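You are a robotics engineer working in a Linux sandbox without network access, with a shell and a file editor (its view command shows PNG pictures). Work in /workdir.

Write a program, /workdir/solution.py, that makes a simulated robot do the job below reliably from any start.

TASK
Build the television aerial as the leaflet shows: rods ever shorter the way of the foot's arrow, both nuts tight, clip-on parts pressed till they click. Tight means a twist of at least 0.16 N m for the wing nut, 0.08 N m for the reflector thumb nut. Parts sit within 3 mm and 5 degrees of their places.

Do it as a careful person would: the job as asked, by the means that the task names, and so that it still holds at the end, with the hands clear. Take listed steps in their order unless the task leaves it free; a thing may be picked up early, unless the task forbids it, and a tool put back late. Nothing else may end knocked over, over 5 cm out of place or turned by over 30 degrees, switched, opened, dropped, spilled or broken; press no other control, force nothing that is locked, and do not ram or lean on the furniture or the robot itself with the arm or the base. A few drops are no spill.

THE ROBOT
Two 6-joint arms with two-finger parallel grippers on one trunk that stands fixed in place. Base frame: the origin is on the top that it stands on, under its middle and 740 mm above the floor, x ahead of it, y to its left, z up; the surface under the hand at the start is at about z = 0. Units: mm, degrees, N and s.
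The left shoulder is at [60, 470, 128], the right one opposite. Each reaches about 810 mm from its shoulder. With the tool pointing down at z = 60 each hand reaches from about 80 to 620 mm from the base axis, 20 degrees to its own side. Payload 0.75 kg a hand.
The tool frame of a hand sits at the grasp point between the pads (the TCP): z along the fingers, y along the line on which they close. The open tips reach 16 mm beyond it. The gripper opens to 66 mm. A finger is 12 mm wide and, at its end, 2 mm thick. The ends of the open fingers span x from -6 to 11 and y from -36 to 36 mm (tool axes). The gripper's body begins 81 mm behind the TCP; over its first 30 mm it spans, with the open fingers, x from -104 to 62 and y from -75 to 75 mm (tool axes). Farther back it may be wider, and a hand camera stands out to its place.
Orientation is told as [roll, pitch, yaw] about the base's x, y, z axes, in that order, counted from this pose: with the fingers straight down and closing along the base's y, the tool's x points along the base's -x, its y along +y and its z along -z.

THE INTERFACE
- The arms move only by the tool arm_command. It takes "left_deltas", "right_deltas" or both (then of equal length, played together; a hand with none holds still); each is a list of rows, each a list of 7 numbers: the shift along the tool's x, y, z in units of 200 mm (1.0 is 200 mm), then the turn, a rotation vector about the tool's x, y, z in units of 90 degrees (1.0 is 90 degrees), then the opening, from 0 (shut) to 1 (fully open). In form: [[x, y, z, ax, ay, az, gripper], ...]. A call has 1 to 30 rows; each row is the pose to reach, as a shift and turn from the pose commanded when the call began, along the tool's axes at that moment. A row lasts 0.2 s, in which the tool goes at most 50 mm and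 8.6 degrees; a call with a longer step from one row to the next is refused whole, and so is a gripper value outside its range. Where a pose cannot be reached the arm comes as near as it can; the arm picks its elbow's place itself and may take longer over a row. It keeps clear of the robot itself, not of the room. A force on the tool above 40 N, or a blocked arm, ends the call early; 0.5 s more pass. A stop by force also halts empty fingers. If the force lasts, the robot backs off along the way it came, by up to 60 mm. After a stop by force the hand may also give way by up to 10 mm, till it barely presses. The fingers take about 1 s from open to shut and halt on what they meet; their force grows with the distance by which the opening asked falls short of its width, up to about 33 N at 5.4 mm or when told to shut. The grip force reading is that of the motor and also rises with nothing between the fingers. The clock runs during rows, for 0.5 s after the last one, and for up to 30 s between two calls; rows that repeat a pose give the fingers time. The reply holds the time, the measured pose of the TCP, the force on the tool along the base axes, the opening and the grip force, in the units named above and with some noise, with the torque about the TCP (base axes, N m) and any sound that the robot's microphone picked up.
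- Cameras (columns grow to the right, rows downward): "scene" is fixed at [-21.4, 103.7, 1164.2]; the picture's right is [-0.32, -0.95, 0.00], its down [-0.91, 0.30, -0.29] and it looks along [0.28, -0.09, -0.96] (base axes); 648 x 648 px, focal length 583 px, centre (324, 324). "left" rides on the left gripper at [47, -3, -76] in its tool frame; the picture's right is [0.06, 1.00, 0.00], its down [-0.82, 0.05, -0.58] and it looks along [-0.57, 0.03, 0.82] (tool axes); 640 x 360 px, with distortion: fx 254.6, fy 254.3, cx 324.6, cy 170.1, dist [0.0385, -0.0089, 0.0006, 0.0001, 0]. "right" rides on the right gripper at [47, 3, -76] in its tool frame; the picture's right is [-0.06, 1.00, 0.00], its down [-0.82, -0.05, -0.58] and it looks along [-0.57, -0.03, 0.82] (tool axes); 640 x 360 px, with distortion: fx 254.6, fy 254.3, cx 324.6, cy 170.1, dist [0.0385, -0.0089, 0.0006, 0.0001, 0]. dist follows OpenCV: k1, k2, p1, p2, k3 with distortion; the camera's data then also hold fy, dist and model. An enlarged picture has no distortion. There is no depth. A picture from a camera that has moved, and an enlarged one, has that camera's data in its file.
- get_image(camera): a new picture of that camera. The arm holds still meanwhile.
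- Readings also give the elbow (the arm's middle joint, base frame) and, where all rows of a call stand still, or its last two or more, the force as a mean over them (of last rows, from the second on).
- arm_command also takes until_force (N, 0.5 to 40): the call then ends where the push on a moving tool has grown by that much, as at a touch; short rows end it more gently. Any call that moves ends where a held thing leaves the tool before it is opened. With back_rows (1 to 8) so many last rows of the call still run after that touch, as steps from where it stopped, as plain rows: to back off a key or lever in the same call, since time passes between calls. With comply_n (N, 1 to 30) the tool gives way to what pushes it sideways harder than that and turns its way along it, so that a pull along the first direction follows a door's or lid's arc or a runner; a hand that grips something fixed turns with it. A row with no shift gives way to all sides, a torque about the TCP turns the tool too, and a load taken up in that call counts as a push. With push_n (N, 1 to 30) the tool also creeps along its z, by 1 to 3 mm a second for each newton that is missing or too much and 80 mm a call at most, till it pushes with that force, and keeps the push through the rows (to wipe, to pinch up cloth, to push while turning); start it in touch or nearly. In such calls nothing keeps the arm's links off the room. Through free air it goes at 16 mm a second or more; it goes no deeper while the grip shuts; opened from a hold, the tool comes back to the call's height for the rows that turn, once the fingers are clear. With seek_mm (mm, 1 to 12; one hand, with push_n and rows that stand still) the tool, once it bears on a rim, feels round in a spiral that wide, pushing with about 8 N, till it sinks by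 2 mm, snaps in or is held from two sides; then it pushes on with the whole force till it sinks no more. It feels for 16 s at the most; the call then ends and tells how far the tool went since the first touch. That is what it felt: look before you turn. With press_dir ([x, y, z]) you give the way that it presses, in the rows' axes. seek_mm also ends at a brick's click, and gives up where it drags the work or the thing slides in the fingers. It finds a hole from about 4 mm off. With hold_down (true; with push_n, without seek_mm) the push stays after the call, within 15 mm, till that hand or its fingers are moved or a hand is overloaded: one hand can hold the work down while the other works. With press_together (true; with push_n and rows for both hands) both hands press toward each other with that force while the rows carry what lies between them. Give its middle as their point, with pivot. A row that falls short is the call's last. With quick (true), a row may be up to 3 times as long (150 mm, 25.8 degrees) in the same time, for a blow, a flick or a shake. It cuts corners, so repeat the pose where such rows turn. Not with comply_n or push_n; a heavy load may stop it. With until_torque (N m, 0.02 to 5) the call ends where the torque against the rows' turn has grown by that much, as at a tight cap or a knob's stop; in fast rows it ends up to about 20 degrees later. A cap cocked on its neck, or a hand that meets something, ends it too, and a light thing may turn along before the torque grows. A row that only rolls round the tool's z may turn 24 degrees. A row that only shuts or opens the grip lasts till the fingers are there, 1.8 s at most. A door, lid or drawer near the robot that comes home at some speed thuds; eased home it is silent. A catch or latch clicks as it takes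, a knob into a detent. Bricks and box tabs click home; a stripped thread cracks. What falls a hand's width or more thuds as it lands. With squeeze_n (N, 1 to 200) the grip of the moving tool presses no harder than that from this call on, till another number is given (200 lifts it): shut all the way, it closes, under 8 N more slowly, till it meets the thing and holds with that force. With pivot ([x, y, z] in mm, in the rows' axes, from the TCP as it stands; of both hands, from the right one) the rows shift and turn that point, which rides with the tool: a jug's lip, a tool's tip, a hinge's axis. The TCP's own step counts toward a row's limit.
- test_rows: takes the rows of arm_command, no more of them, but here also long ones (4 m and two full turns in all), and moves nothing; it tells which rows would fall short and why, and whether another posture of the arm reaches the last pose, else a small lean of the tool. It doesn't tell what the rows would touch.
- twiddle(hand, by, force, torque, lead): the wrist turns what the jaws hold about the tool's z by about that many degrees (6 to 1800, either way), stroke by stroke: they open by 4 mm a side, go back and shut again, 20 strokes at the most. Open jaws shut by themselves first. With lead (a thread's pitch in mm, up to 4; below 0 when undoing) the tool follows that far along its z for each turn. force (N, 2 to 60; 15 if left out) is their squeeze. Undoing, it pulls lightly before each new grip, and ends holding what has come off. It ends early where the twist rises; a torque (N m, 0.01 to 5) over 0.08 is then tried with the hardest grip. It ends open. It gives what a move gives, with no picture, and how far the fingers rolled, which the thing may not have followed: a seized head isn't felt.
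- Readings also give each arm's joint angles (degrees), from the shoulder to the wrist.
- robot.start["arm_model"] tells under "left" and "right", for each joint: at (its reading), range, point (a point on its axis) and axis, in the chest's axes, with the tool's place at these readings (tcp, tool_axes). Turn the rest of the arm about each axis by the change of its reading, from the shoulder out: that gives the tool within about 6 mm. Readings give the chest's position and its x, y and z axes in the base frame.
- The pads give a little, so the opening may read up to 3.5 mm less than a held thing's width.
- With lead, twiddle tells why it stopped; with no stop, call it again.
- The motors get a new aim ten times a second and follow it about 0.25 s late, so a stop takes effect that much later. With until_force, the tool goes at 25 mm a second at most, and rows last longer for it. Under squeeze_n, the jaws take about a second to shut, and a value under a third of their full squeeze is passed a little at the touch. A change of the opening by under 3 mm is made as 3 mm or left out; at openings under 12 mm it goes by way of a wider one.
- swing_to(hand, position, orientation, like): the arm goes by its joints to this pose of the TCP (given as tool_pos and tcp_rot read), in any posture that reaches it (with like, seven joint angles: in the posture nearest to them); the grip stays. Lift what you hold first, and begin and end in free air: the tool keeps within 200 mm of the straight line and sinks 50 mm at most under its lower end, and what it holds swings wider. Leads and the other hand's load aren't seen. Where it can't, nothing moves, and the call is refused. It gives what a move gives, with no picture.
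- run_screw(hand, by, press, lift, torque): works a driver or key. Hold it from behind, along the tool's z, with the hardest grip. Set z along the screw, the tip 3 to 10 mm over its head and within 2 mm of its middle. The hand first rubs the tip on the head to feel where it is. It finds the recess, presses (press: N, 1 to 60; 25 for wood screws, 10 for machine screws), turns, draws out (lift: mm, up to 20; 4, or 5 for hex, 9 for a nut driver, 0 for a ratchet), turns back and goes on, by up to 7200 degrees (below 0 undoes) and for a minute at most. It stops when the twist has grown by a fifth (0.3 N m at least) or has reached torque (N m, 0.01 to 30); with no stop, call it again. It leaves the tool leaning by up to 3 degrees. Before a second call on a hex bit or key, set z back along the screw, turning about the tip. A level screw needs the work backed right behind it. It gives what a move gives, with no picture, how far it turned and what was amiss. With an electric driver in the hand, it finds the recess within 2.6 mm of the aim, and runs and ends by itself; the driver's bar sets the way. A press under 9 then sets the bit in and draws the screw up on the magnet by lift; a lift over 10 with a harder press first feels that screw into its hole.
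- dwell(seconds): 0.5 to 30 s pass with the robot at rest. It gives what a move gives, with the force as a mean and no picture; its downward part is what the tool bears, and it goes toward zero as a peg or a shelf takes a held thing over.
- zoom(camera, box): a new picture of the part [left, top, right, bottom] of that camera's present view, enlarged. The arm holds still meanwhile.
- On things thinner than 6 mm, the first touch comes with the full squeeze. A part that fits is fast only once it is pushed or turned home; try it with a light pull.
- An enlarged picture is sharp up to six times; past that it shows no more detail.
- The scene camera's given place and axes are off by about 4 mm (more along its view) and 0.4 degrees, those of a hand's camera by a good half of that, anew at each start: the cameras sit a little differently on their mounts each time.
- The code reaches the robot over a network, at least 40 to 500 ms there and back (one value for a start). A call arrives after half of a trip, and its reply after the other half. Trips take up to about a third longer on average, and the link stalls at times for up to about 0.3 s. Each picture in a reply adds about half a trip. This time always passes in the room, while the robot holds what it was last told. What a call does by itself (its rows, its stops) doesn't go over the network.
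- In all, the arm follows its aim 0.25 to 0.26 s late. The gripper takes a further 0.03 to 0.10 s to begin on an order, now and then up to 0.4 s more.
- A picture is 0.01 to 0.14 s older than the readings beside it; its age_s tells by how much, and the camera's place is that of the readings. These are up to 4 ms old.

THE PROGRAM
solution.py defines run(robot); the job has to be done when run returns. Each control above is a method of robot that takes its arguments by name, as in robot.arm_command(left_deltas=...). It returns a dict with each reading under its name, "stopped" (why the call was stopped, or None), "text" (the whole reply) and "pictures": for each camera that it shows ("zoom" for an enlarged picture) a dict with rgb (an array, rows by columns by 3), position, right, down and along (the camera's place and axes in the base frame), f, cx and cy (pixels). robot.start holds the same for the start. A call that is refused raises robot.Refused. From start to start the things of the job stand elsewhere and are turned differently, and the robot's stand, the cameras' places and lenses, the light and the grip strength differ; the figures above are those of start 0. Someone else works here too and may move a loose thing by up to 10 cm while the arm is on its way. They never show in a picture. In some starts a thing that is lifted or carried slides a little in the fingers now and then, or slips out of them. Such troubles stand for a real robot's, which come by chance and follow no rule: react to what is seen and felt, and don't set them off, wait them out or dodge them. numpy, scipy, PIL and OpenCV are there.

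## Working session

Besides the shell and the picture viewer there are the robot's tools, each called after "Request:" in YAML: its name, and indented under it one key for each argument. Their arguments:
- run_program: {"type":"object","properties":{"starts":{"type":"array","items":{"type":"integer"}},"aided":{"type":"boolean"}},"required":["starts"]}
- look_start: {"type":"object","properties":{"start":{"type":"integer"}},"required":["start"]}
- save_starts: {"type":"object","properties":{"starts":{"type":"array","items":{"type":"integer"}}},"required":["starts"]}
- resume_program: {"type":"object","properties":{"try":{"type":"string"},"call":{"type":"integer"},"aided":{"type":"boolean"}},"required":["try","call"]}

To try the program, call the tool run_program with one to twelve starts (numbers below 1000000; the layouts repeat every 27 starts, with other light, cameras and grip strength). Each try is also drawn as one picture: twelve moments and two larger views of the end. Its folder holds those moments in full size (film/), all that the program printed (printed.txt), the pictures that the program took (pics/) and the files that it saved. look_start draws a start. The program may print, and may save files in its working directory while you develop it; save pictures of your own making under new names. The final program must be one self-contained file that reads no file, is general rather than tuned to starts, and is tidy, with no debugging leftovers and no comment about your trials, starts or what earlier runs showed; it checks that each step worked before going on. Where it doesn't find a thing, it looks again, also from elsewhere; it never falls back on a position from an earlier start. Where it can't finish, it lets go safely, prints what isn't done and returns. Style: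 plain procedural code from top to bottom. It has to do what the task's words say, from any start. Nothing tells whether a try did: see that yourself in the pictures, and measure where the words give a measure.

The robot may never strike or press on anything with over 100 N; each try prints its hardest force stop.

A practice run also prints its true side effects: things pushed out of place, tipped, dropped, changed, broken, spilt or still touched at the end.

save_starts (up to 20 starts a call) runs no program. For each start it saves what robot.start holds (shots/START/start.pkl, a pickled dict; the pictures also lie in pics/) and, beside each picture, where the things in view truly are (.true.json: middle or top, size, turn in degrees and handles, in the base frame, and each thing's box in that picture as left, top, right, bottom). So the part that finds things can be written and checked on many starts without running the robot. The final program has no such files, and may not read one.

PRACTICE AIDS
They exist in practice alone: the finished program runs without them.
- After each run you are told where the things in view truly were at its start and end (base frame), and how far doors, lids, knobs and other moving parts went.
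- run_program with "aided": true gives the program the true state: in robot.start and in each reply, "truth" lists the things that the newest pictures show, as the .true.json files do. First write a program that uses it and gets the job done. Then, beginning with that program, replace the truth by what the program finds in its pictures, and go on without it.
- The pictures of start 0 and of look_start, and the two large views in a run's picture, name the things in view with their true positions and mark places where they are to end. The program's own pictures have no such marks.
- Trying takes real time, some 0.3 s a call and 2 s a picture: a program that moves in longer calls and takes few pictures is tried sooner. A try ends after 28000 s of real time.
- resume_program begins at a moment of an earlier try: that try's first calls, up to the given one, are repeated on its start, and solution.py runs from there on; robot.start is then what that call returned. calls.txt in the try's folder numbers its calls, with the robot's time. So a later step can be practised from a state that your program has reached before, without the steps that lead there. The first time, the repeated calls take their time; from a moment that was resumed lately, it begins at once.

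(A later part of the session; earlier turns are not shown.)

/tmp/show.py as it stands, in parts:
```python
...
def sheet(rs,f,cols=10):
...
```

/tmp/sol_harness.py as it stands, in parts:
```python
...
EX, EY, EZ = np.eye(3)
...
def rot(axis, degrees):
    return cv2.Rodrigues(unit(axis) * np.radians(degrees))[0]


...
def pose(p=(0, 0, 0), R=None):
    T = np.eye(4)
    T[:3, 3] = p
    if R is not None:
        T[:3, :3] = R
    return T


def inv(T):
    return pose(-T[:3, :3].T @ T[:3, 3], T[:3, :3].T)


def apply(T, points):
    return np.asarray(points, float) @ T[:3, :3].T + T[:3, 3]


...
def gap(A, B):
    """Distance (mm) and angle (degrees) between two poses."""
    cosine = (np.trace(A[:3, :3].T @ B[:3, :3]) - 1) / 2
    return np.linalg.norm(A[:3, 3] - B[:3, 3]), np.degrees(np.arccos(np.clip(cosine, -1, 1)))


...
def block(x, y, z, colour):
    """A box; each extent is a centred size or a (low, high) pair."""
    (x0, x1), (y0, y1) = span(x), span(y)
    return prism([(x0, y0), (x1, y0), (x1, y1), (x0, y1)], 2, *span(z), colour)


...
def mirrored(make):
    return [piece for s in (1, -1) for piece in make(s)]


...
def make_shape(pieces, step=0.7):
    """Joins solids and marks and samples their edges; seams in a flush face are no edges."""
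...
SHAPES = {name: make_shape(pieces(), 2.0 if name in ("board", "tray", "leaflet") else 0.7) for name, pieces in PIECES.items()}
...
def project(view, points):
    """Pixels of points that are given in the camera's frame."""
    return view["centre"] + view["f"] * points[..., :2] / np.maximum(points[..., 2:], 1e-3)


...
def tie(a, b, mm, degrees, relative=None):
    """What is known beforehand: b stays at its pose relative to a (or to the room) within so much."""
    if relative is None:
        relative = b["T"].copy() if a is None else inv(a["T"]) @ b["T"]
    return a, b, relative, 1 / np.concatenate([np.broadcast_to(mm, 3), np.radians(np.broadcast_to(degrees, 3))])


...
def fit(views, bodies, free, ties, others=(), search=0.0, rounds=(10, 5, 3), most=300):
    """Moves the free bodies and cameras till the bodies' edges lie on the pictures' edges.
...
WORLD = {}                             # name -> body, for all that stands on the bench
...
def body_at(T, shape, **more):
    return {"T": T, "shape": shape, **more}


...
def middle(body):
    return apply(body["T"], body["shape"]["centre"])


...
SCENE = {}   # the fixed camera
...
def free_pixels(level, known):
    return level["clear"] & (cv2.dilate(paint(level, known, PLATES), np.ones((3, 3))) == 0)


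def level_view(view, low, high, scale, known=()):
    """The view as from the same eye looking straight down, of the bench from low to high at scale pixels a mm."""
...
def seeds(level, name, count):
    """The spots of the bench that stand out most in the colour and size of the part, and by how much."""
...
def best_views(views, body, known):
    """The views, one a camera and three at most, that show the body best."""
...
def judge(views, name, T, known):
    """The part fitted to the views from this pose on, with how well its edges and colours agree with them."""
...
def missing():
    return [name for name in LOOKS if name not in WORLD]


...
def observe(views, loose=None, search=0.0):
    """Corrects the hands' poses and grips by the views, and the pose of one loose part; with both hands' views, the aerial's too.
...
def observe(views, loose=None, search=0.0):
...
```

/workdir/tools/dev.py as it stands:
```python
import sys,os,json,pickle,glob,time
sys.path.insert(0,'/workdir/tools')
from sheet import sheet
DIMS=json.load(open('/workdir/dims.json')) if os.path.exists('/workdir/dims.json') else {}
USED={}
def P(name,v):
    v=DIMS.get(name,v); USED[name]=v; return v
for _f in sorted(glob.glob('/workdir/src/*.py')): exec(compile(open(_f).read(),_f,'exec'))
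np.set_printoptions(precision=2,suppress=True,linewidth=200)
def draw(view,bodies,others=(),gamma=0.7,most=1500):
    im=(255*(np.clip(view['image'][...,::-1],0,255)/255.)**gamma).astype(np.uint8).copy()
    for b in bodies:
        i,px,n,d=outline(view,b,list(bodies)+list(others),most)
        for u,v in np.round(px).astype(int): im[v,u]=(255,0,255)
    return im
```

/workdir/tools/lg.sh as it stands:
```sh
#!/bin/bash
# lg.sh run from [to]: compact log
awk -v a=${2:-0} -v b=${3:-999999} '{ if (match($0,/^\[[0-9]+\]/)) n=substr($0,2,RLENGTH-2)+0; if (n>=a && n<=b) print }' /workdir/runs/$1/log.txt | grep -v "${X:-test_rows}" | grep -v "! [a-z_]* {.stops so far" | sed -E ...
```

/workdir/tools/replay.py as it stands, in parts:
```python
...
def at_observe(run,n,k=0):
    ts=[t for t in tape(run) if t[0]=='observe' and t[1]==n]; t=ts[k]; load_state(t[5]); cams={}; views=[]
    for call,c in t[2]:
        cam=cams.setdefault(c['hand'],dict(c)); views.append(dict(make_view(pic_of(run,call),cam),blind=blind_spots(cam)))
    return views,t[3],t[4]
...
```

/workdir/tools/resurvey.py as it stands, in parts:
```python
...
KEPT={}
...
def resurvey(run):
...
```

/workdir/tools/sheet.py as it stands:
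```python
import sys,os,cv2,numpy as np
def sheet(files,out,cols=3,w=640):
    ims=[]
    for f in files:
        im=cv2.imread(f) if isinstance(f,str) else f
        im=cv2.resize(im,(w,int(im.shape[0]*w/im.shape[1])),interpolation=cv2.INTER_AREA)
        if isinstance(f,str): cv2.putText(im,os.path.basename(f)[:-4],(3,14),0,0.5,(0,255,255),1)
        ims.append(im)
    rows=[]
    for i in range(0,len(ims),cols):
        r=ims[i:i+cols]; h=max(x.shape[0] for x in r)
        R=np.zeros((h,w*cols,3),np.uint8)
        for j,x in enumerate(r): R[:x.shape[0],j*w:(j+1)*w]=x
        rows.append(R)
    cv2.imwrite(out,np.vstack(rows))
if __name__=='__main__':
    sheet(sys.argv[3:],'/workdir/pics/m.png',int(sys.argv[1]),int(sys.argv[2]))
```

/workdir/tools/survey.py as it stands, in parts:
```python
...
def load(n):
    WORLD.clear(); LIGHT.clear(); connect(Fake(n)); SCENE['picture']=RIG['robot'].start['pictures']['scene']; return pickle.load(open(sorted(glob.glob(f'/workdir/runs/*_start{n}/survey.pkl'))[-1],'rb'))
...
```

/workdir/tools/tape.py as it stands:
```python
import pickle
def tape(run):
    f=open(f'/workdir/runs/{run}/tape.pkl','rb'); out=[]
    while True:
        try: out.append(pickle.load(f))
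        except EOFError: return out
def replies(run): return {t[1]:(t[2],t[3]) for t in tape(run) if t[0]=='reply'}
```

View /workdir/pics/m.png

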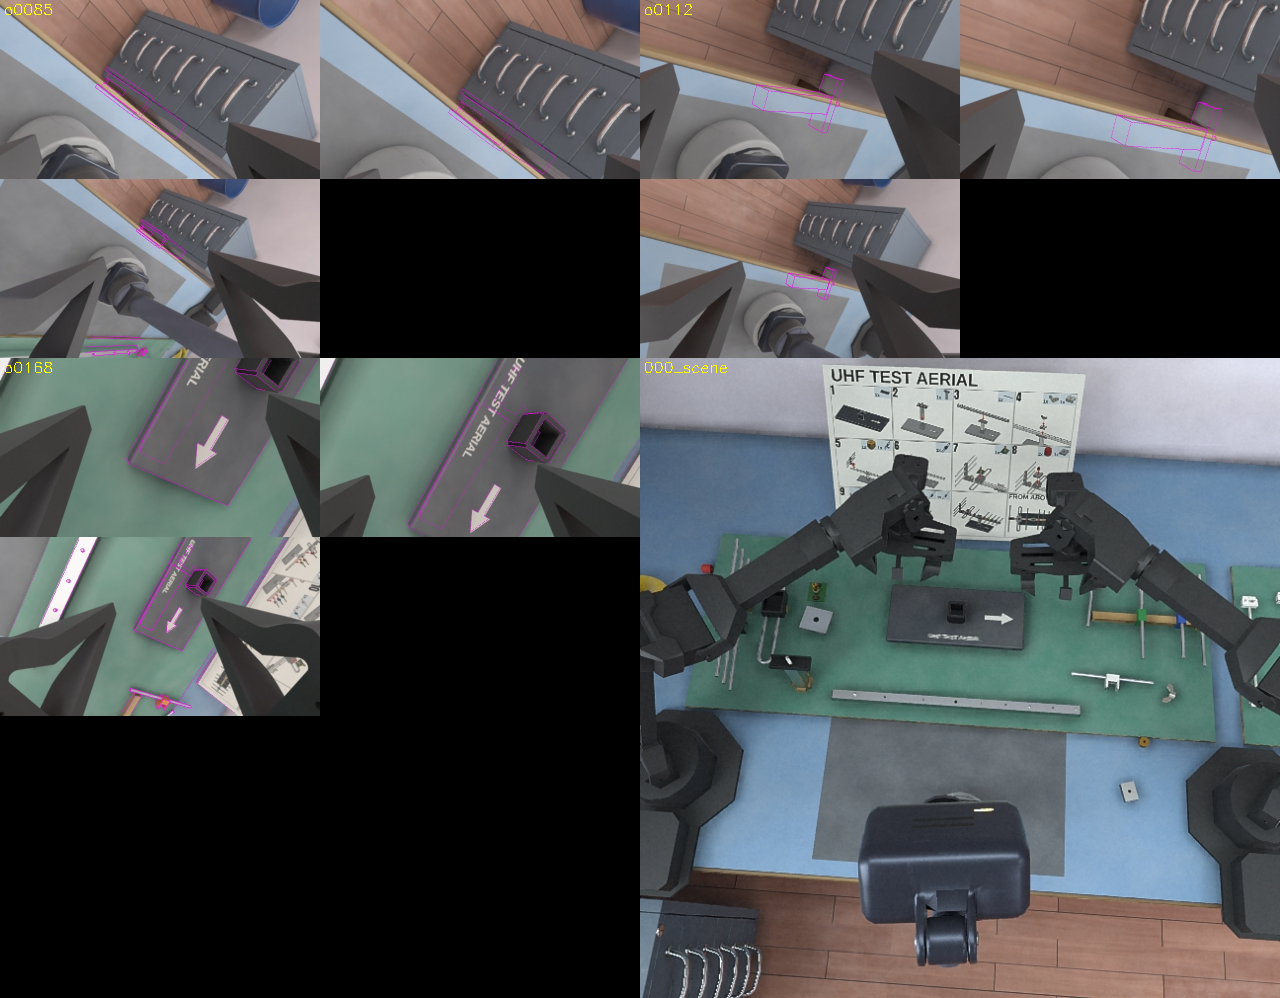

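```bash
cd /workdir && cat > /tmp/a.py <<'E'
import sys; sys.path.insert(0,'/workdir/tools')
from resurvey import *
for run in sys.argv[1:]:
    t,ck=resurvey(run); views=KEPT['views']; print(run,missing(), WORLD.get('mast',{}).get('score'))
    WORLD.pop('mast',None)
    known=list(WORLD.values())
    for yaw in (0,90):
        T=WORLD['board']['T']@pose((-255,-111.5,8),rot(EZ,yaw))
        for vs in ([views[0]],views):
            b=judge(vs,'mast',T,known); print(yaw,len(vs),{k:round(float(b[k]),2) for k in('edges','colour','shown','seen','support')},gap(T,b['T']))
    T=WORLD['board']['T']@pose((-255,-111.5,8))
    ims=[]
    for v in views:
        if 'area' in v:
            lv=level_view(v,*v['area'],1.0 if v['camera'] is SCENE else 0.7)
            print(v['camera'].get('hand'),[(round(float(s),2),p[:2].round()) for s,p in seeds(dict(lv,free=free_pixels(lv,known)),'mast',4)])
    WORLD['mast']=body_at(T,SHAPES['mast'])
    for v in best_views(views,WORLD['mast'],known):
        c=project(v,apply(inv(v['camera']['T']),middle(WORLD['mast']))).astype(int); im=draw(v,[WORLD['mast']])
        im=cv2.copyMakeBorder(im,150,150,150,150,0); ims.append(im[c[1]:c[1]+300,c[0]:c[0]+300])
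    cv2.imwrite(f'/tmp/{run}.png',np.hstack(ims))
E
python /tmp/a.py 053_start25 053_start52; python tools/sheet.py 1 1200 /tmp/053_start25.png /tmp/053_start52.png
```

```text
053_start25 ['mast'] None
0 1 {'edges': 0.75, 'colour': 0.44, 'shown': 0.96, 'seen': 1095.0, 'support': 0.87} (np.float64(2.4616235676777647), np.float64(1.2351480496160623))
0 21 {'edges': 0.72, 'colour': 0.39, 'shown': 0.97, 'seen': 2178.0, 'support': 0.83} (np.float64(3.279043350649134), np.float64(0.38515938153329654))
90 1 {'edges': 0.38, 'colour': 0.25, 'shown': 1.0, 'seen': 1096.0, 'support': 0.42} (np.float64(3.5257877051115103), np.float64(0.25014671856198534))
90 21 {'edges': 0.29, 'colour': 0.21, 'shown': 1.0, 'seen': 2005.0, 'support': 0.39} (np.float64(6.212971941477302), np.float64(2.8868708677759907))
None [(0.38, array([33., 72.])), (0.35, array([328., -84.])), (0.3, array([ 11., -93.])), (0.28, array([158., 225.]))]
left [(0.18, array([382., 549.])), (0.06, array([362., 539.]))]
left [(0.33, array([385., 555.])), (0.19, array([252., 594.])), (0.13, array([396., 574.])), (0.1, array([236., 616.]))]
left [(0.35, array([417., -79.])), (0.3, array([46., 81.])), (0.3, array([ 160., -136.])), (0.28, array([373., -57.]))]
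left [(0.4, array([334., -96.])), (0.28, array([368., -59.])), (0.28, array([323.,  36.])), (0.26, array([413., 144.]))]
left [(0.72, array([191., 300.])), (0.4, array([183., 260.])), (0.39, array([  1., 370.])), (0.25, array([ 53., 244.]))]
right [(0.23, array([419., -59.])), (0.15, array([385., -59.])), (0.07, array([513., -52.]))]
right [(0.48, array([ 555., -622.])), (0.35, array([ 251., -489.])), (0.34, array([ 435., -488.])), (0.26, array([ 452., -546.]))]
right [(0.62, array([ 164., -167.])), (0.3, array([ 144., -176.])), (0.2, array([ 170., -311.])), (0.19, array([ 103., -366.]))]
right [(0.28, array([318., -68.])), (0.27, array([366., -41.])), (0.26, array([411., -68.])), (0.26, array([307., 152.]))]
right [(0.59, array([77., 23.])), (0.33, array([ 154., -180.])), (0.25, array([166.,  77.])), (0.16, array([ 137., -166.]))]
053_start52 [] 0.8942807104538146
0 1 {'edges': 0.5, 'colour': 0.66, 'shown': 1.0, 'seen': 717.0, 'support': 0.66} (np.float64(4.352198044050058), np.float64(5.471331505984406))
0 21 {'edges': 0.67, 'colour': 0.46, 'shown': 1.0, 'seen': 1926.0, 'support': 0.79} (np.float64(3.1965947638122674), np.float64(0.41200556588333126))
90 1 {'edges': 0.25, 'colour': 0.23, 'shown': 1.0, 'seen': 1077.0, 'support': 0.29} (np.float64(3.0476694345430917), np.float64(2.4797033906306716))
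90 21 {'edges': 0.27, 'colour': 0.25, 'shown': 1.0, 'seen': 2069.0, 'support': 0.34} (np.float64(5.092955533516524), np.float64(0.7109098534651703))
None [(0.42, array([327., 561.])), (0.41, array([227., 296.])), (0.3, array([329., -88.])), (0.28, array([414., 142.]))]
left [(0.12, array([386., 547.])), (0.05, array([367., 535.]))]
left [(0.3, array([389., 553.])), (0.25, array([257., 590.])), (0.13, array([284., 575.])), (0.13, array([364., 535.]))]
left [(0.42, array([ 334., -100.])), (0.28, array([369., -63.])), (0.27, array([325.,  33.])), (0.26, array([417., 138.]))]
left [(0.74, array([197., 291.])), (0.39, array([189., 254.])), (0.32, array([ 57., 347.])), (0.26, array([ 66., 243.]))]
left [(0.39, array([60., 64.])), (0.31, array([ 161., -140.])), (0.31, array([  94., -151.])), (0.28, array([376., -61.]))]
right [(0.26, array([430., -62.])), (0.15, array([384., -62.])), (0.1, array([514., -67.])), (0.1, array([410., -70.]))]
right [(0.34, array([ 252., -492.])), (0.34, array([ 436., -492.])), (0.29, array([ 557., -625.])), (0.26, array([ 489., -459.]))]
right [(0.66, array([ 164., -169.])), (0.27, array([ 144., -177.])), (0.2, array([ 171., -316.])), (0.19, array([ 104., -369.]))]
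right [(0.34, array([309., -72.])), (0.28, array([414., -72.])), (0.27, array([368., -43.])), (0.24, array([322.,  81.]))]
right [(0.55, array([81., 21.])), (0.33, array([ 159., -184.])), (0.26, array([167.,  76.])), (0.19, array([ 150., -164.]))]
```

View /workdir/pics/m.png

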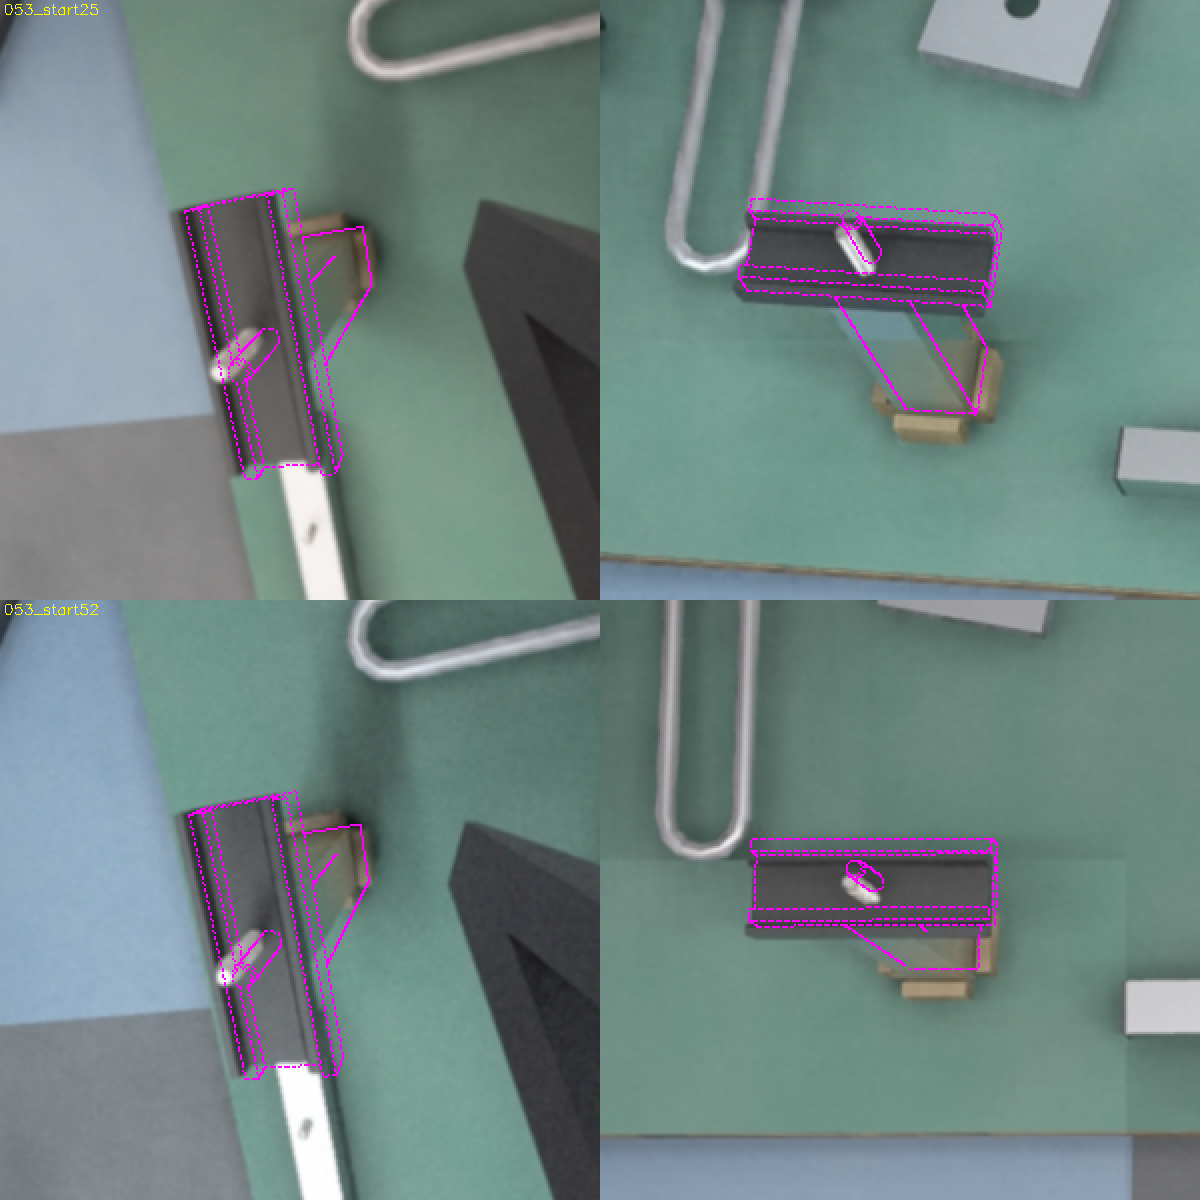

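```bash
cd /workdir && cat > /tmp/a.py <<'E'
import sys; sys.path.insert(0,'/workdir/tools')
from resurvey import *
x,y=-255,-111.5
def wood():
    out={}
    out['holder']=make_shape(mirrored(lambda s: [block(sorted((s * 11, s * 16.6)), 18, (0, 10), "wood"), block(18, sorted((s * 11, s * 16.6)), (0, 10), "wood")])),(x,y,8)
    for n,(along,at) in zip(('rods','dip','refl'),(((240, 445), 45), ((-338, -302), 20), ((-423, -367), 20))):
        out[n]=make_shape([block(along[1]-along[0],14,(0,12),'wood')]),(np.mean(along),at,8)
    return out
W=wood(); plain=make_shape([block(899.4, 339.4, (0, 8), "mat")],2.0)
for run in sys.argv[1:]:
    t,ck=resurvey(run); views=KEPT['views']; board=WORLD['board']; board['shape']=plain
    s=run+f" board {board['T'][:2,3].round(1)} foot {(inv(board['T'])@WORLD['foot']['T'])[:2,3].round(1)}"
    for n,(shape,p) in W.items():
        b=body_at(board['T']@pose(p),shape)
        fit(views,[b],[b],[tie(None,b,(5,5,3),0.2)],list(WORLD.values()),search=4,rounds=(9,6,4,3),most=400)
        s+=f" | {n} {((inv(board['T'])@b['T'])[:3,3]-p).round(1)} {b['support']:.2f}"
    print(s,flush=True)
E
(python /tmp/a.py 053_start20 053_start21 050_start43 > /tmp/o1 2>&1 & python /tmp/a.py 053_start47 053_start48 050_start59 > /tmp/o2 2>&1; wait; cat /tmp/o1 /tmp/o2)
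```

```text
053_start20 board [349.4 132.1] foot [ 0.3 26. ] | holder [-0.1 -3.6  1.9] 0.64 | rods [ 1.2  0.3 -0.1] 0.80 | dip [-0.4  2.   0.4] 0.96 | refl [-0.1  3.3 -6.3] 0.93
053_start21 board [336.7 128.5] foot [-0.9 26.2] | holder [-0.6 -3.5  1.4] 0.77 | rods [ 0.7  0.4 -0.3] 0.93 | dip [-0.7  0.3  0.5] 0.93 | refl [-0.5  0.2 -0.2] 0.88
050_start43 board [341.8  27.4] foot [-0.1 25.9] | holder [-0.6 -4.6 -0. ] 0.66 | rods [ 0.5 -0.   0.1] 0.82 | dip [ 0.6 -0.4  0. ] 1.00 | refl [-1.9 -0.2 -1.7] 0.90
053_start47 board [346.5 127.5] foot [ 0.5 25.9] | holder [-0.3 -4.1  2.2] 0.73 | rods [ 1.2  0.2 -0.2] 0.89 | dip [-1.  -0.6 -3.5] 0.92 | refl [-0.3 -0.4  1. ] 0.83
053_start48 board [341.8 141.7] foot [-1.1 25.6] | holder [-0.6 -3.7  1.5] 0.74 | rods [ 0.5 -0.   0. ] 0.91 | dip [-0.8  0.1  0.3] 0.81 | refl [-0.3 -0.3  0.6] 0.84
050_start59 board [343.9 -74.8] foot [-1.  25.5] | holder [-0.4 -3.7  1.4] 0.79 | rods [ 0.5 -0.1  0.2] 0.94 | dip [ 2.5 -1.7  2.1] 0.81 | refl [ 0.1 -0.2 -1.3] 0.92
```

```bash
cd /workdir && cat > /tmp/a.py <<'E'
import sys; sys.path.insert(0,'/workdir/tools')
from replay import *
plain=make_shape([block(899.4, 339.4, (0, 8), "mat")],2.0)
def shape(i,o,l,h): return make_shape(mirrored(lambda s: [block(sorted((s * i, s * o)), l, (0, h), "wood"), block(l, sorted((s * i, s * o)), (0, h), "wood")]))
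res={}
for run,n in (('053_start21',94),('053_start21',67),('053_start21',118),('053_start20',None)):
    if n is None: n=[t[1] for t in tape(run) if t[0]=='observe'][0]
    views,loose,s=at_observe(run,n); observe(views,loose,s); board=WORLD['board']; board['shape']=plain
    for i,o,l,h in itertools.product((10.4,11,12),(15.4,16.4,17.4),(16,18,20),(10,12,14)):
        b=body_at(board['T']@pose((-255.4,-115.2,8)),shape(i,o,l,h))
        _,m=fit(views,[b],[b],[tie(None,b,(5,5,1),0.2)],list(WORLD.values()),search=2,rounds=(7,4,3),most=400)
        res.setdefault((i,o,l,h),[]).append(np.concatenate([x['weight'] for x in m]).mean())
for k,v in sorted(res.items(),key=lambda kv:-np.mean(kv[1]))[:8]: print(k,np.round(v,2))
E
python /tmp/a.py
```

```text
(11, 16.4, 18, 12) [0.65 0.65 0.73 0.73]
(12, 16.4, 18, 12) [0.7  0.66 0.72 0.65]
(12, 16.4, 18, 14) [0.69 0.66 0.71 0.66]
(11, 16.4, 18, 14) [0.65 0.65 0.72 0.68]
(11, 16.4, 18, 10) [0.59 0.66 0.7  0.73]
(12, 16.4, 18, 10) [0.57 0.67 0.64 0.64]
(10.4, 15.4, 18, 10) [0.6  0.6  0.66 0.65]
(10.4, 15.4, 18, 12) [0.63 0.58 0.65 0.65]
```

```bash
cd /workdir && cat runs/051_start20/printed.txt | cut -c1-220; tail -3 runs/051_start20/calls.txt; ls runs/051_start20/film; grep -n "balun" runs/053_start20/log.txt | grep -v "observe\|offset" | cut -c1-200 | head -30;  grep -n "balun" runs/053_start47/log.txt | grep -v "observe\|offset" | cut -c1-200 | head -30; cat runs/053_start20/printed.txt runs/053_start47/printed.txt runs/053_start52/printed.txt
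```

```text
balun: the left arm was stopped: stopped in row 13 (left hand): the force on the tool passed its limit at 40 N (the readings are from after the stop); the commanded pose is now the measured one
balun: there is no way to take the balun
balun: there is no way to take the balun
balun: there is no way to take the balun
balun: there is no way to take the balun
balun: there is no way to take the balun
balun: there is no way to take the balun
balun: there is no way to take the balun
balun: there is no way to take the balun
balun: there is no way to take the balun
balun: there is no way to take the balun
balun: there is no way to take the balun
Not done: balun, lid, cap, red, orange, yellow, green, blue, white
1037 1849.1 s swing_to
1038 1855.7 s arm_command
1039 1857.3 s arm_command
00_0s.png
01_64s.png
02_107s.png
03_191s.png
04_311s.png
05_430s.png
06_663s.png
07_863s.png
08_1070s.png
09_1318s.png
10_1541s.png
11_1857s.png
386:[968] > do_step balun 0
387:[969] > inspect balun
389:[975]   recognise balun {'score': 1.19, 'support': 0.97, 'colour': 0.81, 'shown': 1.0} off [0.5 1.9]
392:[975] > plan balun True
394:[975] > pick_up balun left w9.4/21 at [520. 427.   7.] lean 14 up 0.9 out 40 q29
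413:[1012]   SEAT balun False [0.18 0.21 0.15] [-0.03 -0.03  0.77] 0.75
414:[1012] checkpoint balun
327:[858] > do_step balun 0
328:[859] > inspect balun
330:[865]   recognise balun {'score': 1.22, 'support': 0.98, 'colour': 0.83, 'shown': 1.0} off [1.2 1.2]
333:[865] > plan balun True
335:[865] > pick_up balun left w9.4/21 at [519. 421.   8.] lean 14 up 0.9 out 40 q30
362:[915]   SEAT balun False [-0.48 -0.23  0.11] [-0.01 -0.01  0.24] 0.81
363:[915] checkpoint balun
[265] wing nut: the wing nut does not lie as it did
[366] wing nut: the right arm was stopped: stopped in row 10 (right hand): the held thing left the tool; the commanded pose is now the measured one
The aerial is built.
calls 1499 cpu 374
The aerial is built.
calls 1403 cpu 263
[227] wing nut: the wing nut does not lie as it did
The aerial is built.
calls 1555 cpu 383
```

View /workdir/runs/051_start20/film.png

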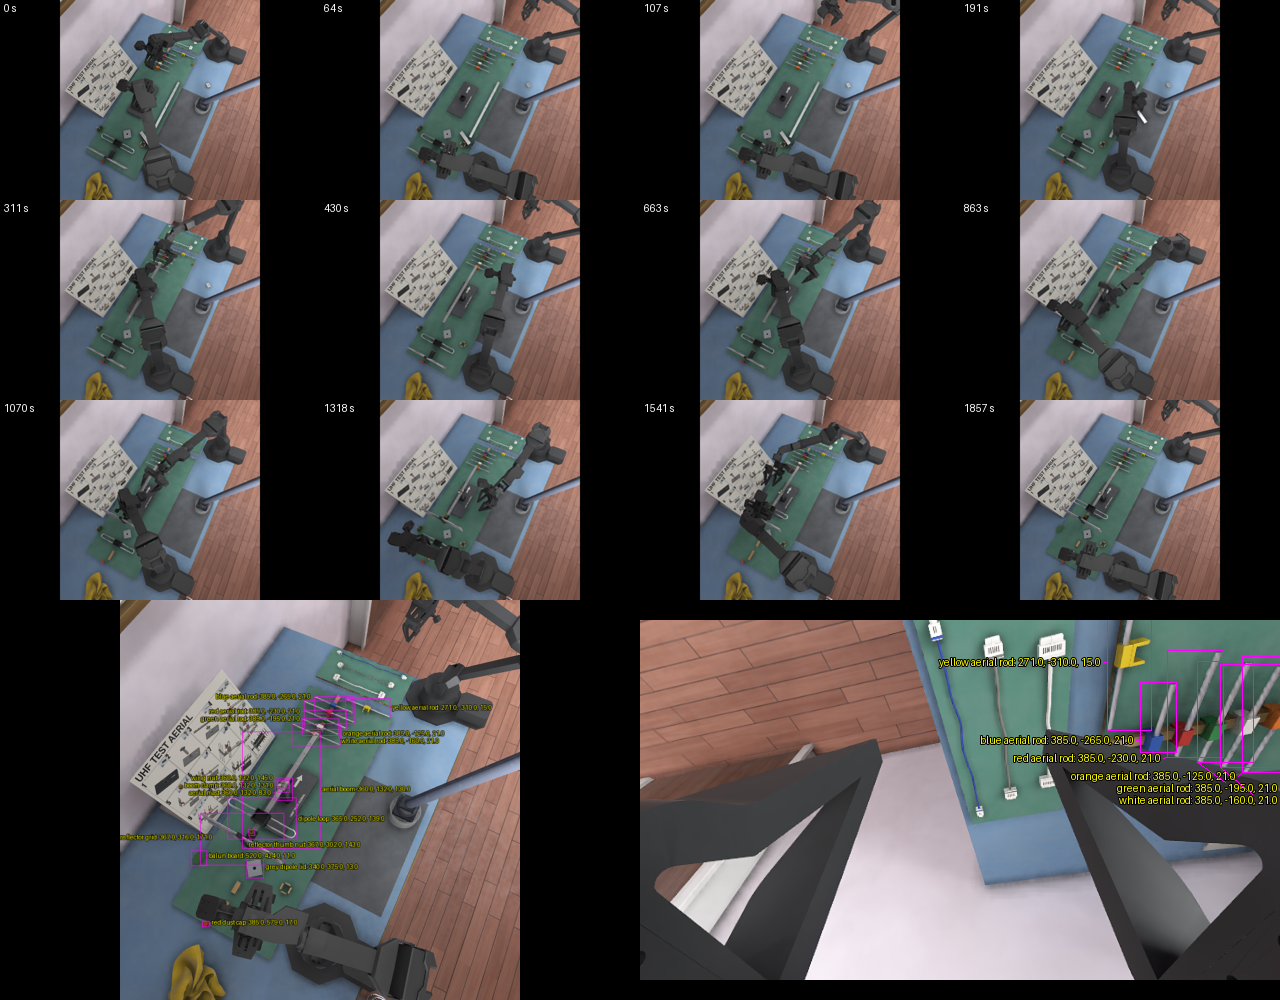

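```bash
cd /workdir && W=200 tools/lg.sh 053_start20 968 1012; awk '$2>1560 && $2<1700' runs/051_start20/calls.txt | awk '{printf "%s:%s:%s ", $1,$2,substr($4,1,4)}'; echo; python - <<'E'
import sys; sys.path.insert(0,'/workdir/tools')
from replay import *
run='051_start20'
L=[l.split() for l in open(f'/workdir/runs/{run}/calls.txt')]
zs=[(int(l[0]),float(l[1])) for l in L if l[-1] in('zoom','get_image')]
fs=sorted((f for f in glob.glob(f'/workdir/runs/{run}/pics/*.png') if not os.path.basename(f).startswith('000_')),key=lambda f:int(os.path.basename(f).split('_')[0]))
for (n,t),f in zip(zs,fs):
    if 1480<t<1660:
        j=json.load(open(f[:-4]+'.json')); print(n,t,os.path.basename(f),np.round(j['position']),round(j['f']))
E
```

```text
[968] observe Q0.73 left d[0.04 0.07 0.11]/0.2 right d[-0.03 0.11 0.31]/0.1 foot:0.76x686 dipole:0.83x1859 boom:0.77x1179 clamp:0.82x291 thumb nut:0.82x419 reflector:0.84x1203 mast:0.74x320 wing nut:0
[968] observe Q0.73 left d[-0. 0.06 -0.02]/0.0 right d[ 0.01 0.05 -0.02]/0.0 foot:0.76x686 dipole:0.84x1859 boom:0.76x1179 clamp:0.82x291 thumb nut:0.82x419 reflector:0.84x1203 mast:0.73x321 wing nut:
[968] SEAT dipole False [ 0.19 0.01 -0.01] [-0.28 -0.17 -0.06] 0.84
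[968] checkpoint dipole
[968] > do_step balun 0
[969] > inspect balun
[975] observe Q0.84 left d[-1.05 -0.92 -1.27]/0.4 balun:0.84x958 moved [-0.03 -0.25 -0.31]/1.9
[975] recognise balun {'score': 1.19, 'support': 0.97, 'colour': 0.81, 'shown': 1.0} off [0.5 1.9]
[975] observe Q0.84 left d[ 0.1 -0.05 -0.13]/0.0 balun:0.84x958 moved [-0.29 -0.04 -0.7 ]/0.1
[975] < inspect True
[975] > plan balun True
[975] < plan leg(left w9.4/21 at [520. 427. 7.] lean 14 up 0.9 out 40 q29 -> left w9.4/21 at [374. 252. 140.] lean 10 up 1.0 out 1 q34 last True)
[975] > pick_up balun left w9.4/21 at [520. 427. 7.] lean 14 up 0.9 out 40 q29
[980] observe Q0.79 left d[ 0.28 0.36 -1.39]/0.1 balun:0.79x1000 moved [0.25 0.37 0.22]/0.8
[982] settle 1 calls, miss [ 0.1 -0.28 -0.97] 0.3 bias [ 0. -0.11 0.11 0.02 -0.03 -0.01] F [-5.3 0.3 -1.3]
[986] settle 4 calls, miss [-0.46 0.14 -0.01] 0.2 bias [ 0. -0.11 0.11 0.02 -0.03 -0.01] F [3.1 0.4 0. ]
[990] observe Q0.87 left d[-0.22 -0.34 1.25]/0.1 balun:0.87x918 
[990] grip [-0.04 0.01 -0.16] [ 0.09 0.24 -0.06] width 7.8
[995] > lower_into_place left 0 4.0
[999] observe Q0.78 left d[-0.1 0. -0.76]/0.2 right d[-0.95 0.19 -1.07]/0.5 foot:0.82x302 dipole:0.82x1867 boom:0.85x303 clamp:1.00x60 thumb nut:0.86x193 reflector:0.89x1036 mast:0.86x285 balun:0.82x1
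[999] grip [ 0.04 0.04 -0.42] [ 0.14 0.4 -0.16] width 7.8
[1000] settle 1 calls, miss [ 0.38 0.17 -0.37] 0.2 bias [ 0.01 -0.1 0.1 0.02 -0.05 0.02] F [-0.9 0.6 -0.9]
[1001] offset balun [-0.35 -0.73 9.29] [-0.05 -0.16 0.03]
[1001] offset balun [-0.35 -0.73 9.29] [-0.05 -0.16 0.03]
[1002] offset balun [0.28 0.56 1.77] [ 0.06 -0.06 0.05]
[1006] observe Q0.73 left d[0.91 0.3 0.23]/0.5 right d[1.21 0.59 1.27]/0.4 foot:0.88x433 dipole:0.81x1817 boom:0.93x336 clamp:1.00x61 thumb nut:0.89x508 reflector:0.84x859 mast:0.77x347 balun:0.83x802
[1006] grip [ 0.2 -0.01 -0.81] [-0.4 -0.37 -0.41] width 7.8
[1006] offset balun [0.13 0.48 1.96] [-0.5 0.89 0.42]
[1006] > let_go left 21.4
[1012] observe Q0.69 68/68/69/68 left d[-0.51 -0.83 -0.28]/0.2 right d[-0.8 -0.63 -0.1 ]/0.1 foot:0.84x439 dipole:0.85x1986 boom:0.91x367 clamp:1.00x63 thumb nut:0.91x570 reflector:0.85x1349 mast:0.81
[1012] observe Q0.70 70/68/68/69 left d[-0.07 -0.15 -0.02]/0.0 right d[-0.09 -0.14 -0. ]/0.0 foot:0.84x439 dipole:0.85x1986 boom:0.91x367 clamp:1.00x63 thumb nut:0.92x570 reflector:0.84x1349 mast:0.81
[1012] SEAT balun False [0.18 0.21 0.15] [-0.03 -0.03 0.77] 0.75
[1012] checkpoint balun
[1012] > do_step lid 0
[1012] > inspect lid
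851:1561.0:arm_ 852:1562.0:swin 853:1566.6:arm_ 854:1567.7:swin 855:1574.4:arm_ 856:1579.2:arm_ 857:1579.3:zoom 858:1579.5:zoom 859:1579.7:zoom 860:1579.9:zoom 861:1580.2:zoom 862:1580.5:zoom 863:1580.7:zoom 864:1580.9:zoom 865:1583.4:test 866:1585.1:swin 867:1591.9:arm_ 868:1593.5:arm_ 869:1595.1:arm_ 870:1595.3:zoom 871:1595.5:zoom 872:1599.2:swin 873:1605.8:arm_ 874:1609.6:arm_ 875:1609.7:zoom 876:1609.9:zoom 877:1610.1:zoom 878:1610.3:zoom 879:1610.5:zoom 880:1610.7:zoom 881:1610.9:zoom 882:1611.1:zoom 883:1613.1:test 884:1614.7:swin 885:1621.4:arm_ 886:1623.1:arm_ 887:1623.3:zoom 888:1623.5:zoom 889:1628.2:swin 890:1630.0:arm_ 891:1630.2:zoom 892:1630.4:zoom 893:1632.6:swin 894:1639.3:arm_ 895:1641.7:arm_ 896:1641.8:zoom 897:1642.0:zoom 898:1642.3:zoom 899:1642.5:zoom 900:1642.7:zoom 901:1642.9:zoom 902:1643.1:zoom 903:1643.3:zoom 904:1646.4:swin 905:1653.0:arm_ 906:1654.7:arm_ 907:1654.8:zoom 908:1655.0:zoom 909:1657.3:swin 910:1664.0:arm_ 911:1665.6:arm_ 912:1665.7:zoom 913:1665.9:zoom 914:1666.2:zoom 915:1666.4:zoom 916:1666.6:zoom 917:1666.8:zoom 918:1667.0:zoom 919:1667.2:zoom 920:1670.4:swin 921:1677.3:arm_ 922:1679.0:arm_ 923:1679.2:zoom 924:1679.3:zoom 925:1681.5:swin 926:1688.3:arm_ 927:1690.1:arm_ 928:1690.2:zoom 929:1690.4:zoom 930:1690.6:zoom 931:1690.8:zoom 932:1691.0:zoom 933:1691.2:zoom 934:1691.4:zoom 935:1691.6:zoom 936:1694.8:swin 
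820 1481.5 879_zoom.png [393. 307. 271.] 680
821 1481.7 880_zoom.png [393. 307. 271.] 257
822 1481.9 881_zoom.png [475.  64. 215.] 1307
823 1482.3 882_zoom.png [475.  64. 215.] 376
827 1496.2 886_zoom.png [366. 308. 250.] 624
828 1496.4 887_zoom.png [366. 308. 250.] 257
829 1496.5 888_zoom.png [475.  63. 213.] 1366
830 1496.7 889_zoom.png [475.  63. 213.] 393
834 1511.4 893_zoom.png [366. 321. 226.] 570
835 1511.6 894_zoom.png [366. 321. 226.] 257
836 1511.8 895_zoom.png [475.  63. 214.] 1364
837 1512.0 896_zoom.png [475.  63. 214.] 393
839 1525.3 898_zoom.png [365. 329. 222.] 582
840 1525.5 899_zoom.png [365. 329. 222.] 257
841 1525.7 900_zoom.png [474.  63. 215.] 1366
842 1525.9 901_zoom.png [474.  63. 215.] 393
857 1579.3 917_zoom.png [  70.  462. 1108.] 1735
858 1579.5 918_zoom.png [  70.  462. 1108.] 1735
859 1579.7 919_zoom.png [  70.  462. 1108.] 1735
860 1579.9 920_zoom.png [  70.  462. 1108.] 1735
861 1580.2 921_zoom.png [  70.  462. 1108.] 1735
862 1580.5 922_zoom.png [  70.  462. 1108.] 1735
863 1580.7 923_zoom.png [  70.  462. 1108.] 1735
864 1580.9 924_zoom.png [  70.  462. 1108.] 1735
870 1595.3 930_zoom.png [617. 420. 229.] 1001
871 1595.5 931_zoom.png [617. 420. 229.] 320
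875 1609.7 935_zoom.png [  70.  462. 1108.] 1735
876 1609.9 936_zoom.png [  70.  462. 1108.] 1735
877 1610.1 937_zoom.png [  70.  462. 1108.] 1735
878 1610.3 938_zoom.png [  70.  462. 1108.] 1735
879 1610.5 939_zoom.png [  70.  462. 1108.] 1735
880 1610.7 940_zoom.png [  70.  462. 1108.] 1735
881 1610.9 941_zoom.png [  70.  462. 1108.] 1735
882 1611.1 942_zoom.png [  70.  462. 1108.] 1735
887 1623.3 948_zoom.png [575. 507. 226.] 1002
888 1623.5 949_zoom.png [575. 507. 226.] 321
891 1630.2 952_zoom.png [573. 509. 227.] 1006
892 1630.4 953_zoom.png [573. 509. 227.] 322
896 1641.8 957_zoom.png [  70.  462. 1108.] 1735
897 1642.0 958_zoom.png [  70.  462. 1108.] 1735
898 1642.3 959_zoom.png [  70.  462. 1108.] 1735
899 1642.5 960_zoom.png [  70.  462. 1108.] 1735
900 1642.7 961_zoom.png [  70.  462. 1108.] 1735
901 1642.9 962_zoom.png [  70.  462. 1108.] 1735
902 1643.1 963_zoom.png [  70.  462. 1108.] 1735
903 1643.3 964_zoom.png [  70.  462. 1108.] 1735
907 1654.8 968_zoom.png [573. 506. 225.] 1001
908 1655.0 969_zoom.png [573. 506. 225.] 320
```

```bash
cd /workdir && sed -n 838,858p runs/051_start20/calls.txt; python tools/sheet.py 3 420 runs/051_start20/film/10_1541s.png runs/051_start20/pics/{898,899,900,901,930,931,948,949}_zoom.png; ls runs/051_start20/pics | grep png | awk -F_ '$1>900 && $1<918' | tr '\n' ' '
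```

```text
838 1525.2 s arm_command
839 1525.3 s zoom
840 1525.5 s zoom
841 1525.7 s zoom
842 1525.9 s zoom
843 1533.5 s arm_command
844 1536.7 s arm_command
845 1539.7 s arm_command
846 1540.8 s swing_to
847 1547.5 s arm_command
848 1551.7 s arm_command
849 1556.4 s arm_command
850 1557.6 s arm_command
851 1561.0 s arm_command
852 1562.0 s swing_to
853 1566.6 s arm_command
854 1567.7 s swing_to
855 1574.4 s arm_command
856 1579.2 s arm_command
857 1579.3 s zoom
858 1579.5 s zoom
901_zoom.png 917_zoom.png 
```

View /workdir/pics/m.png

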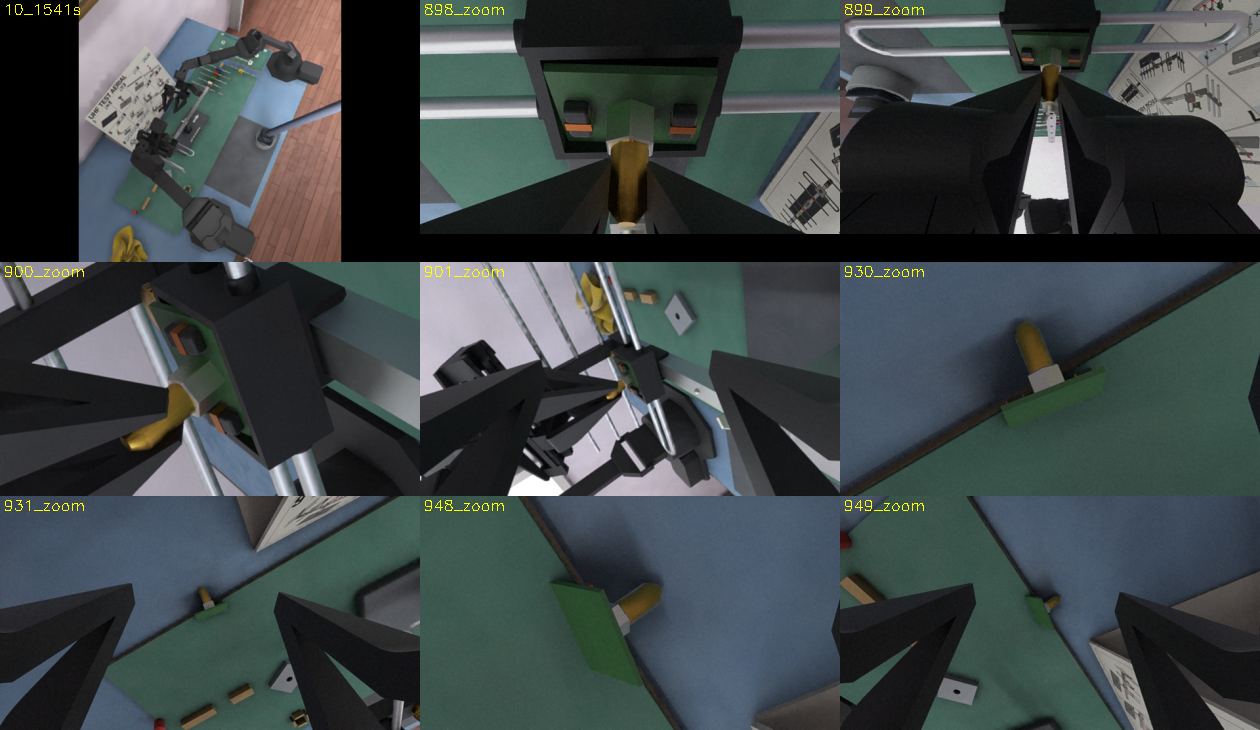

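```bash
cd /workdir && python - <<'E'
import sys; sys.path.insert(0,'/workdir/tools')
from replay import *
run='051_start20'
L=[l.split() for l in open(f'/workdir/runs/{run}/calls.txt')]
zs=[(int(l[0]),float(l[1])) for l in L if l[-1] in('zoom','get_image')]
fs=sorted((f for f in glob.glob(f'/workdir/runs/{run}/pics/*.png') if not os.path.basename(f).startswith('000_')),key=lambda f:int(os.path.basename(f).split('_')[0]))
sel=[]
for (n,t),f in zip(zs,fs):
    if 1385<t<1530:
        j=json.load(open(f[:-4]+'.json')); 
        if j['f']>500: print(n,t,os.path.basename(f),np.round(j['position']),round(j['f']),np.round(j['along'],2)); sel.append(f)
sheet(sel[-16:],'/workdir/pics/m.png',4,330)
E
```

```text
776 1391.1 834_zoom.png [409. 249. 234.] 583 [-0.56  0.05 -0.82]
778 1391.5 836_zoom.png [471.  65. 203.] 1361 [-0.61  0.74 -0.29]
789 1405.8 847_zoom.png [408. 249. 278.] 793 [-0.57  0.05 -0.82]
791 1406.2 849_zoom.png [471.  65. 204.] 1363 [-0.61  0.74 -0.29]
799 1429.1 857_zoom.png [616. 420. 230.] 1001 [-0.53  0.14 -0.84]
804 1439.4 862_zoom.png [510. 436. 163.] 585 [ 0.34 -0.11 -0.93]
811 1452.0 869_zoom.png [499. 435. 162.] 579 [ 0.34 -0.12 -0.93]
820 1481.5 879_zoom.png [393. 307. 271.] 680 [-0.03 -0.67 -0.74]
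822 1481.9 881_zoom.png [475.  64. 215.] 1307 [-0.61  0.76 -0.23]
827 1496.2 886_zoom.png [366. 308. 250.] 624 [-0.02 -0.69 -0.72]
829 1496.5 888_zoom.png [475.  63. 213.] 1366 [-0.6   0.76 -0.23]
834 1511.4 893_zoom.png [366. 321. 226.] 570 [-0.04 -0.82 -0.57]
836 1511.8 895_zoom.png [475.  63. 214.] 1364 [-0.6   0.76 -0.23]
839 1525.3 898_zoom.png [365. 329. 222.] 582 [-0.05 -0.9  -0.43]
841 1525.7 900_zoom.png [474.  63. 215.] 1366 [-0.6   0.76 -0.23]
```

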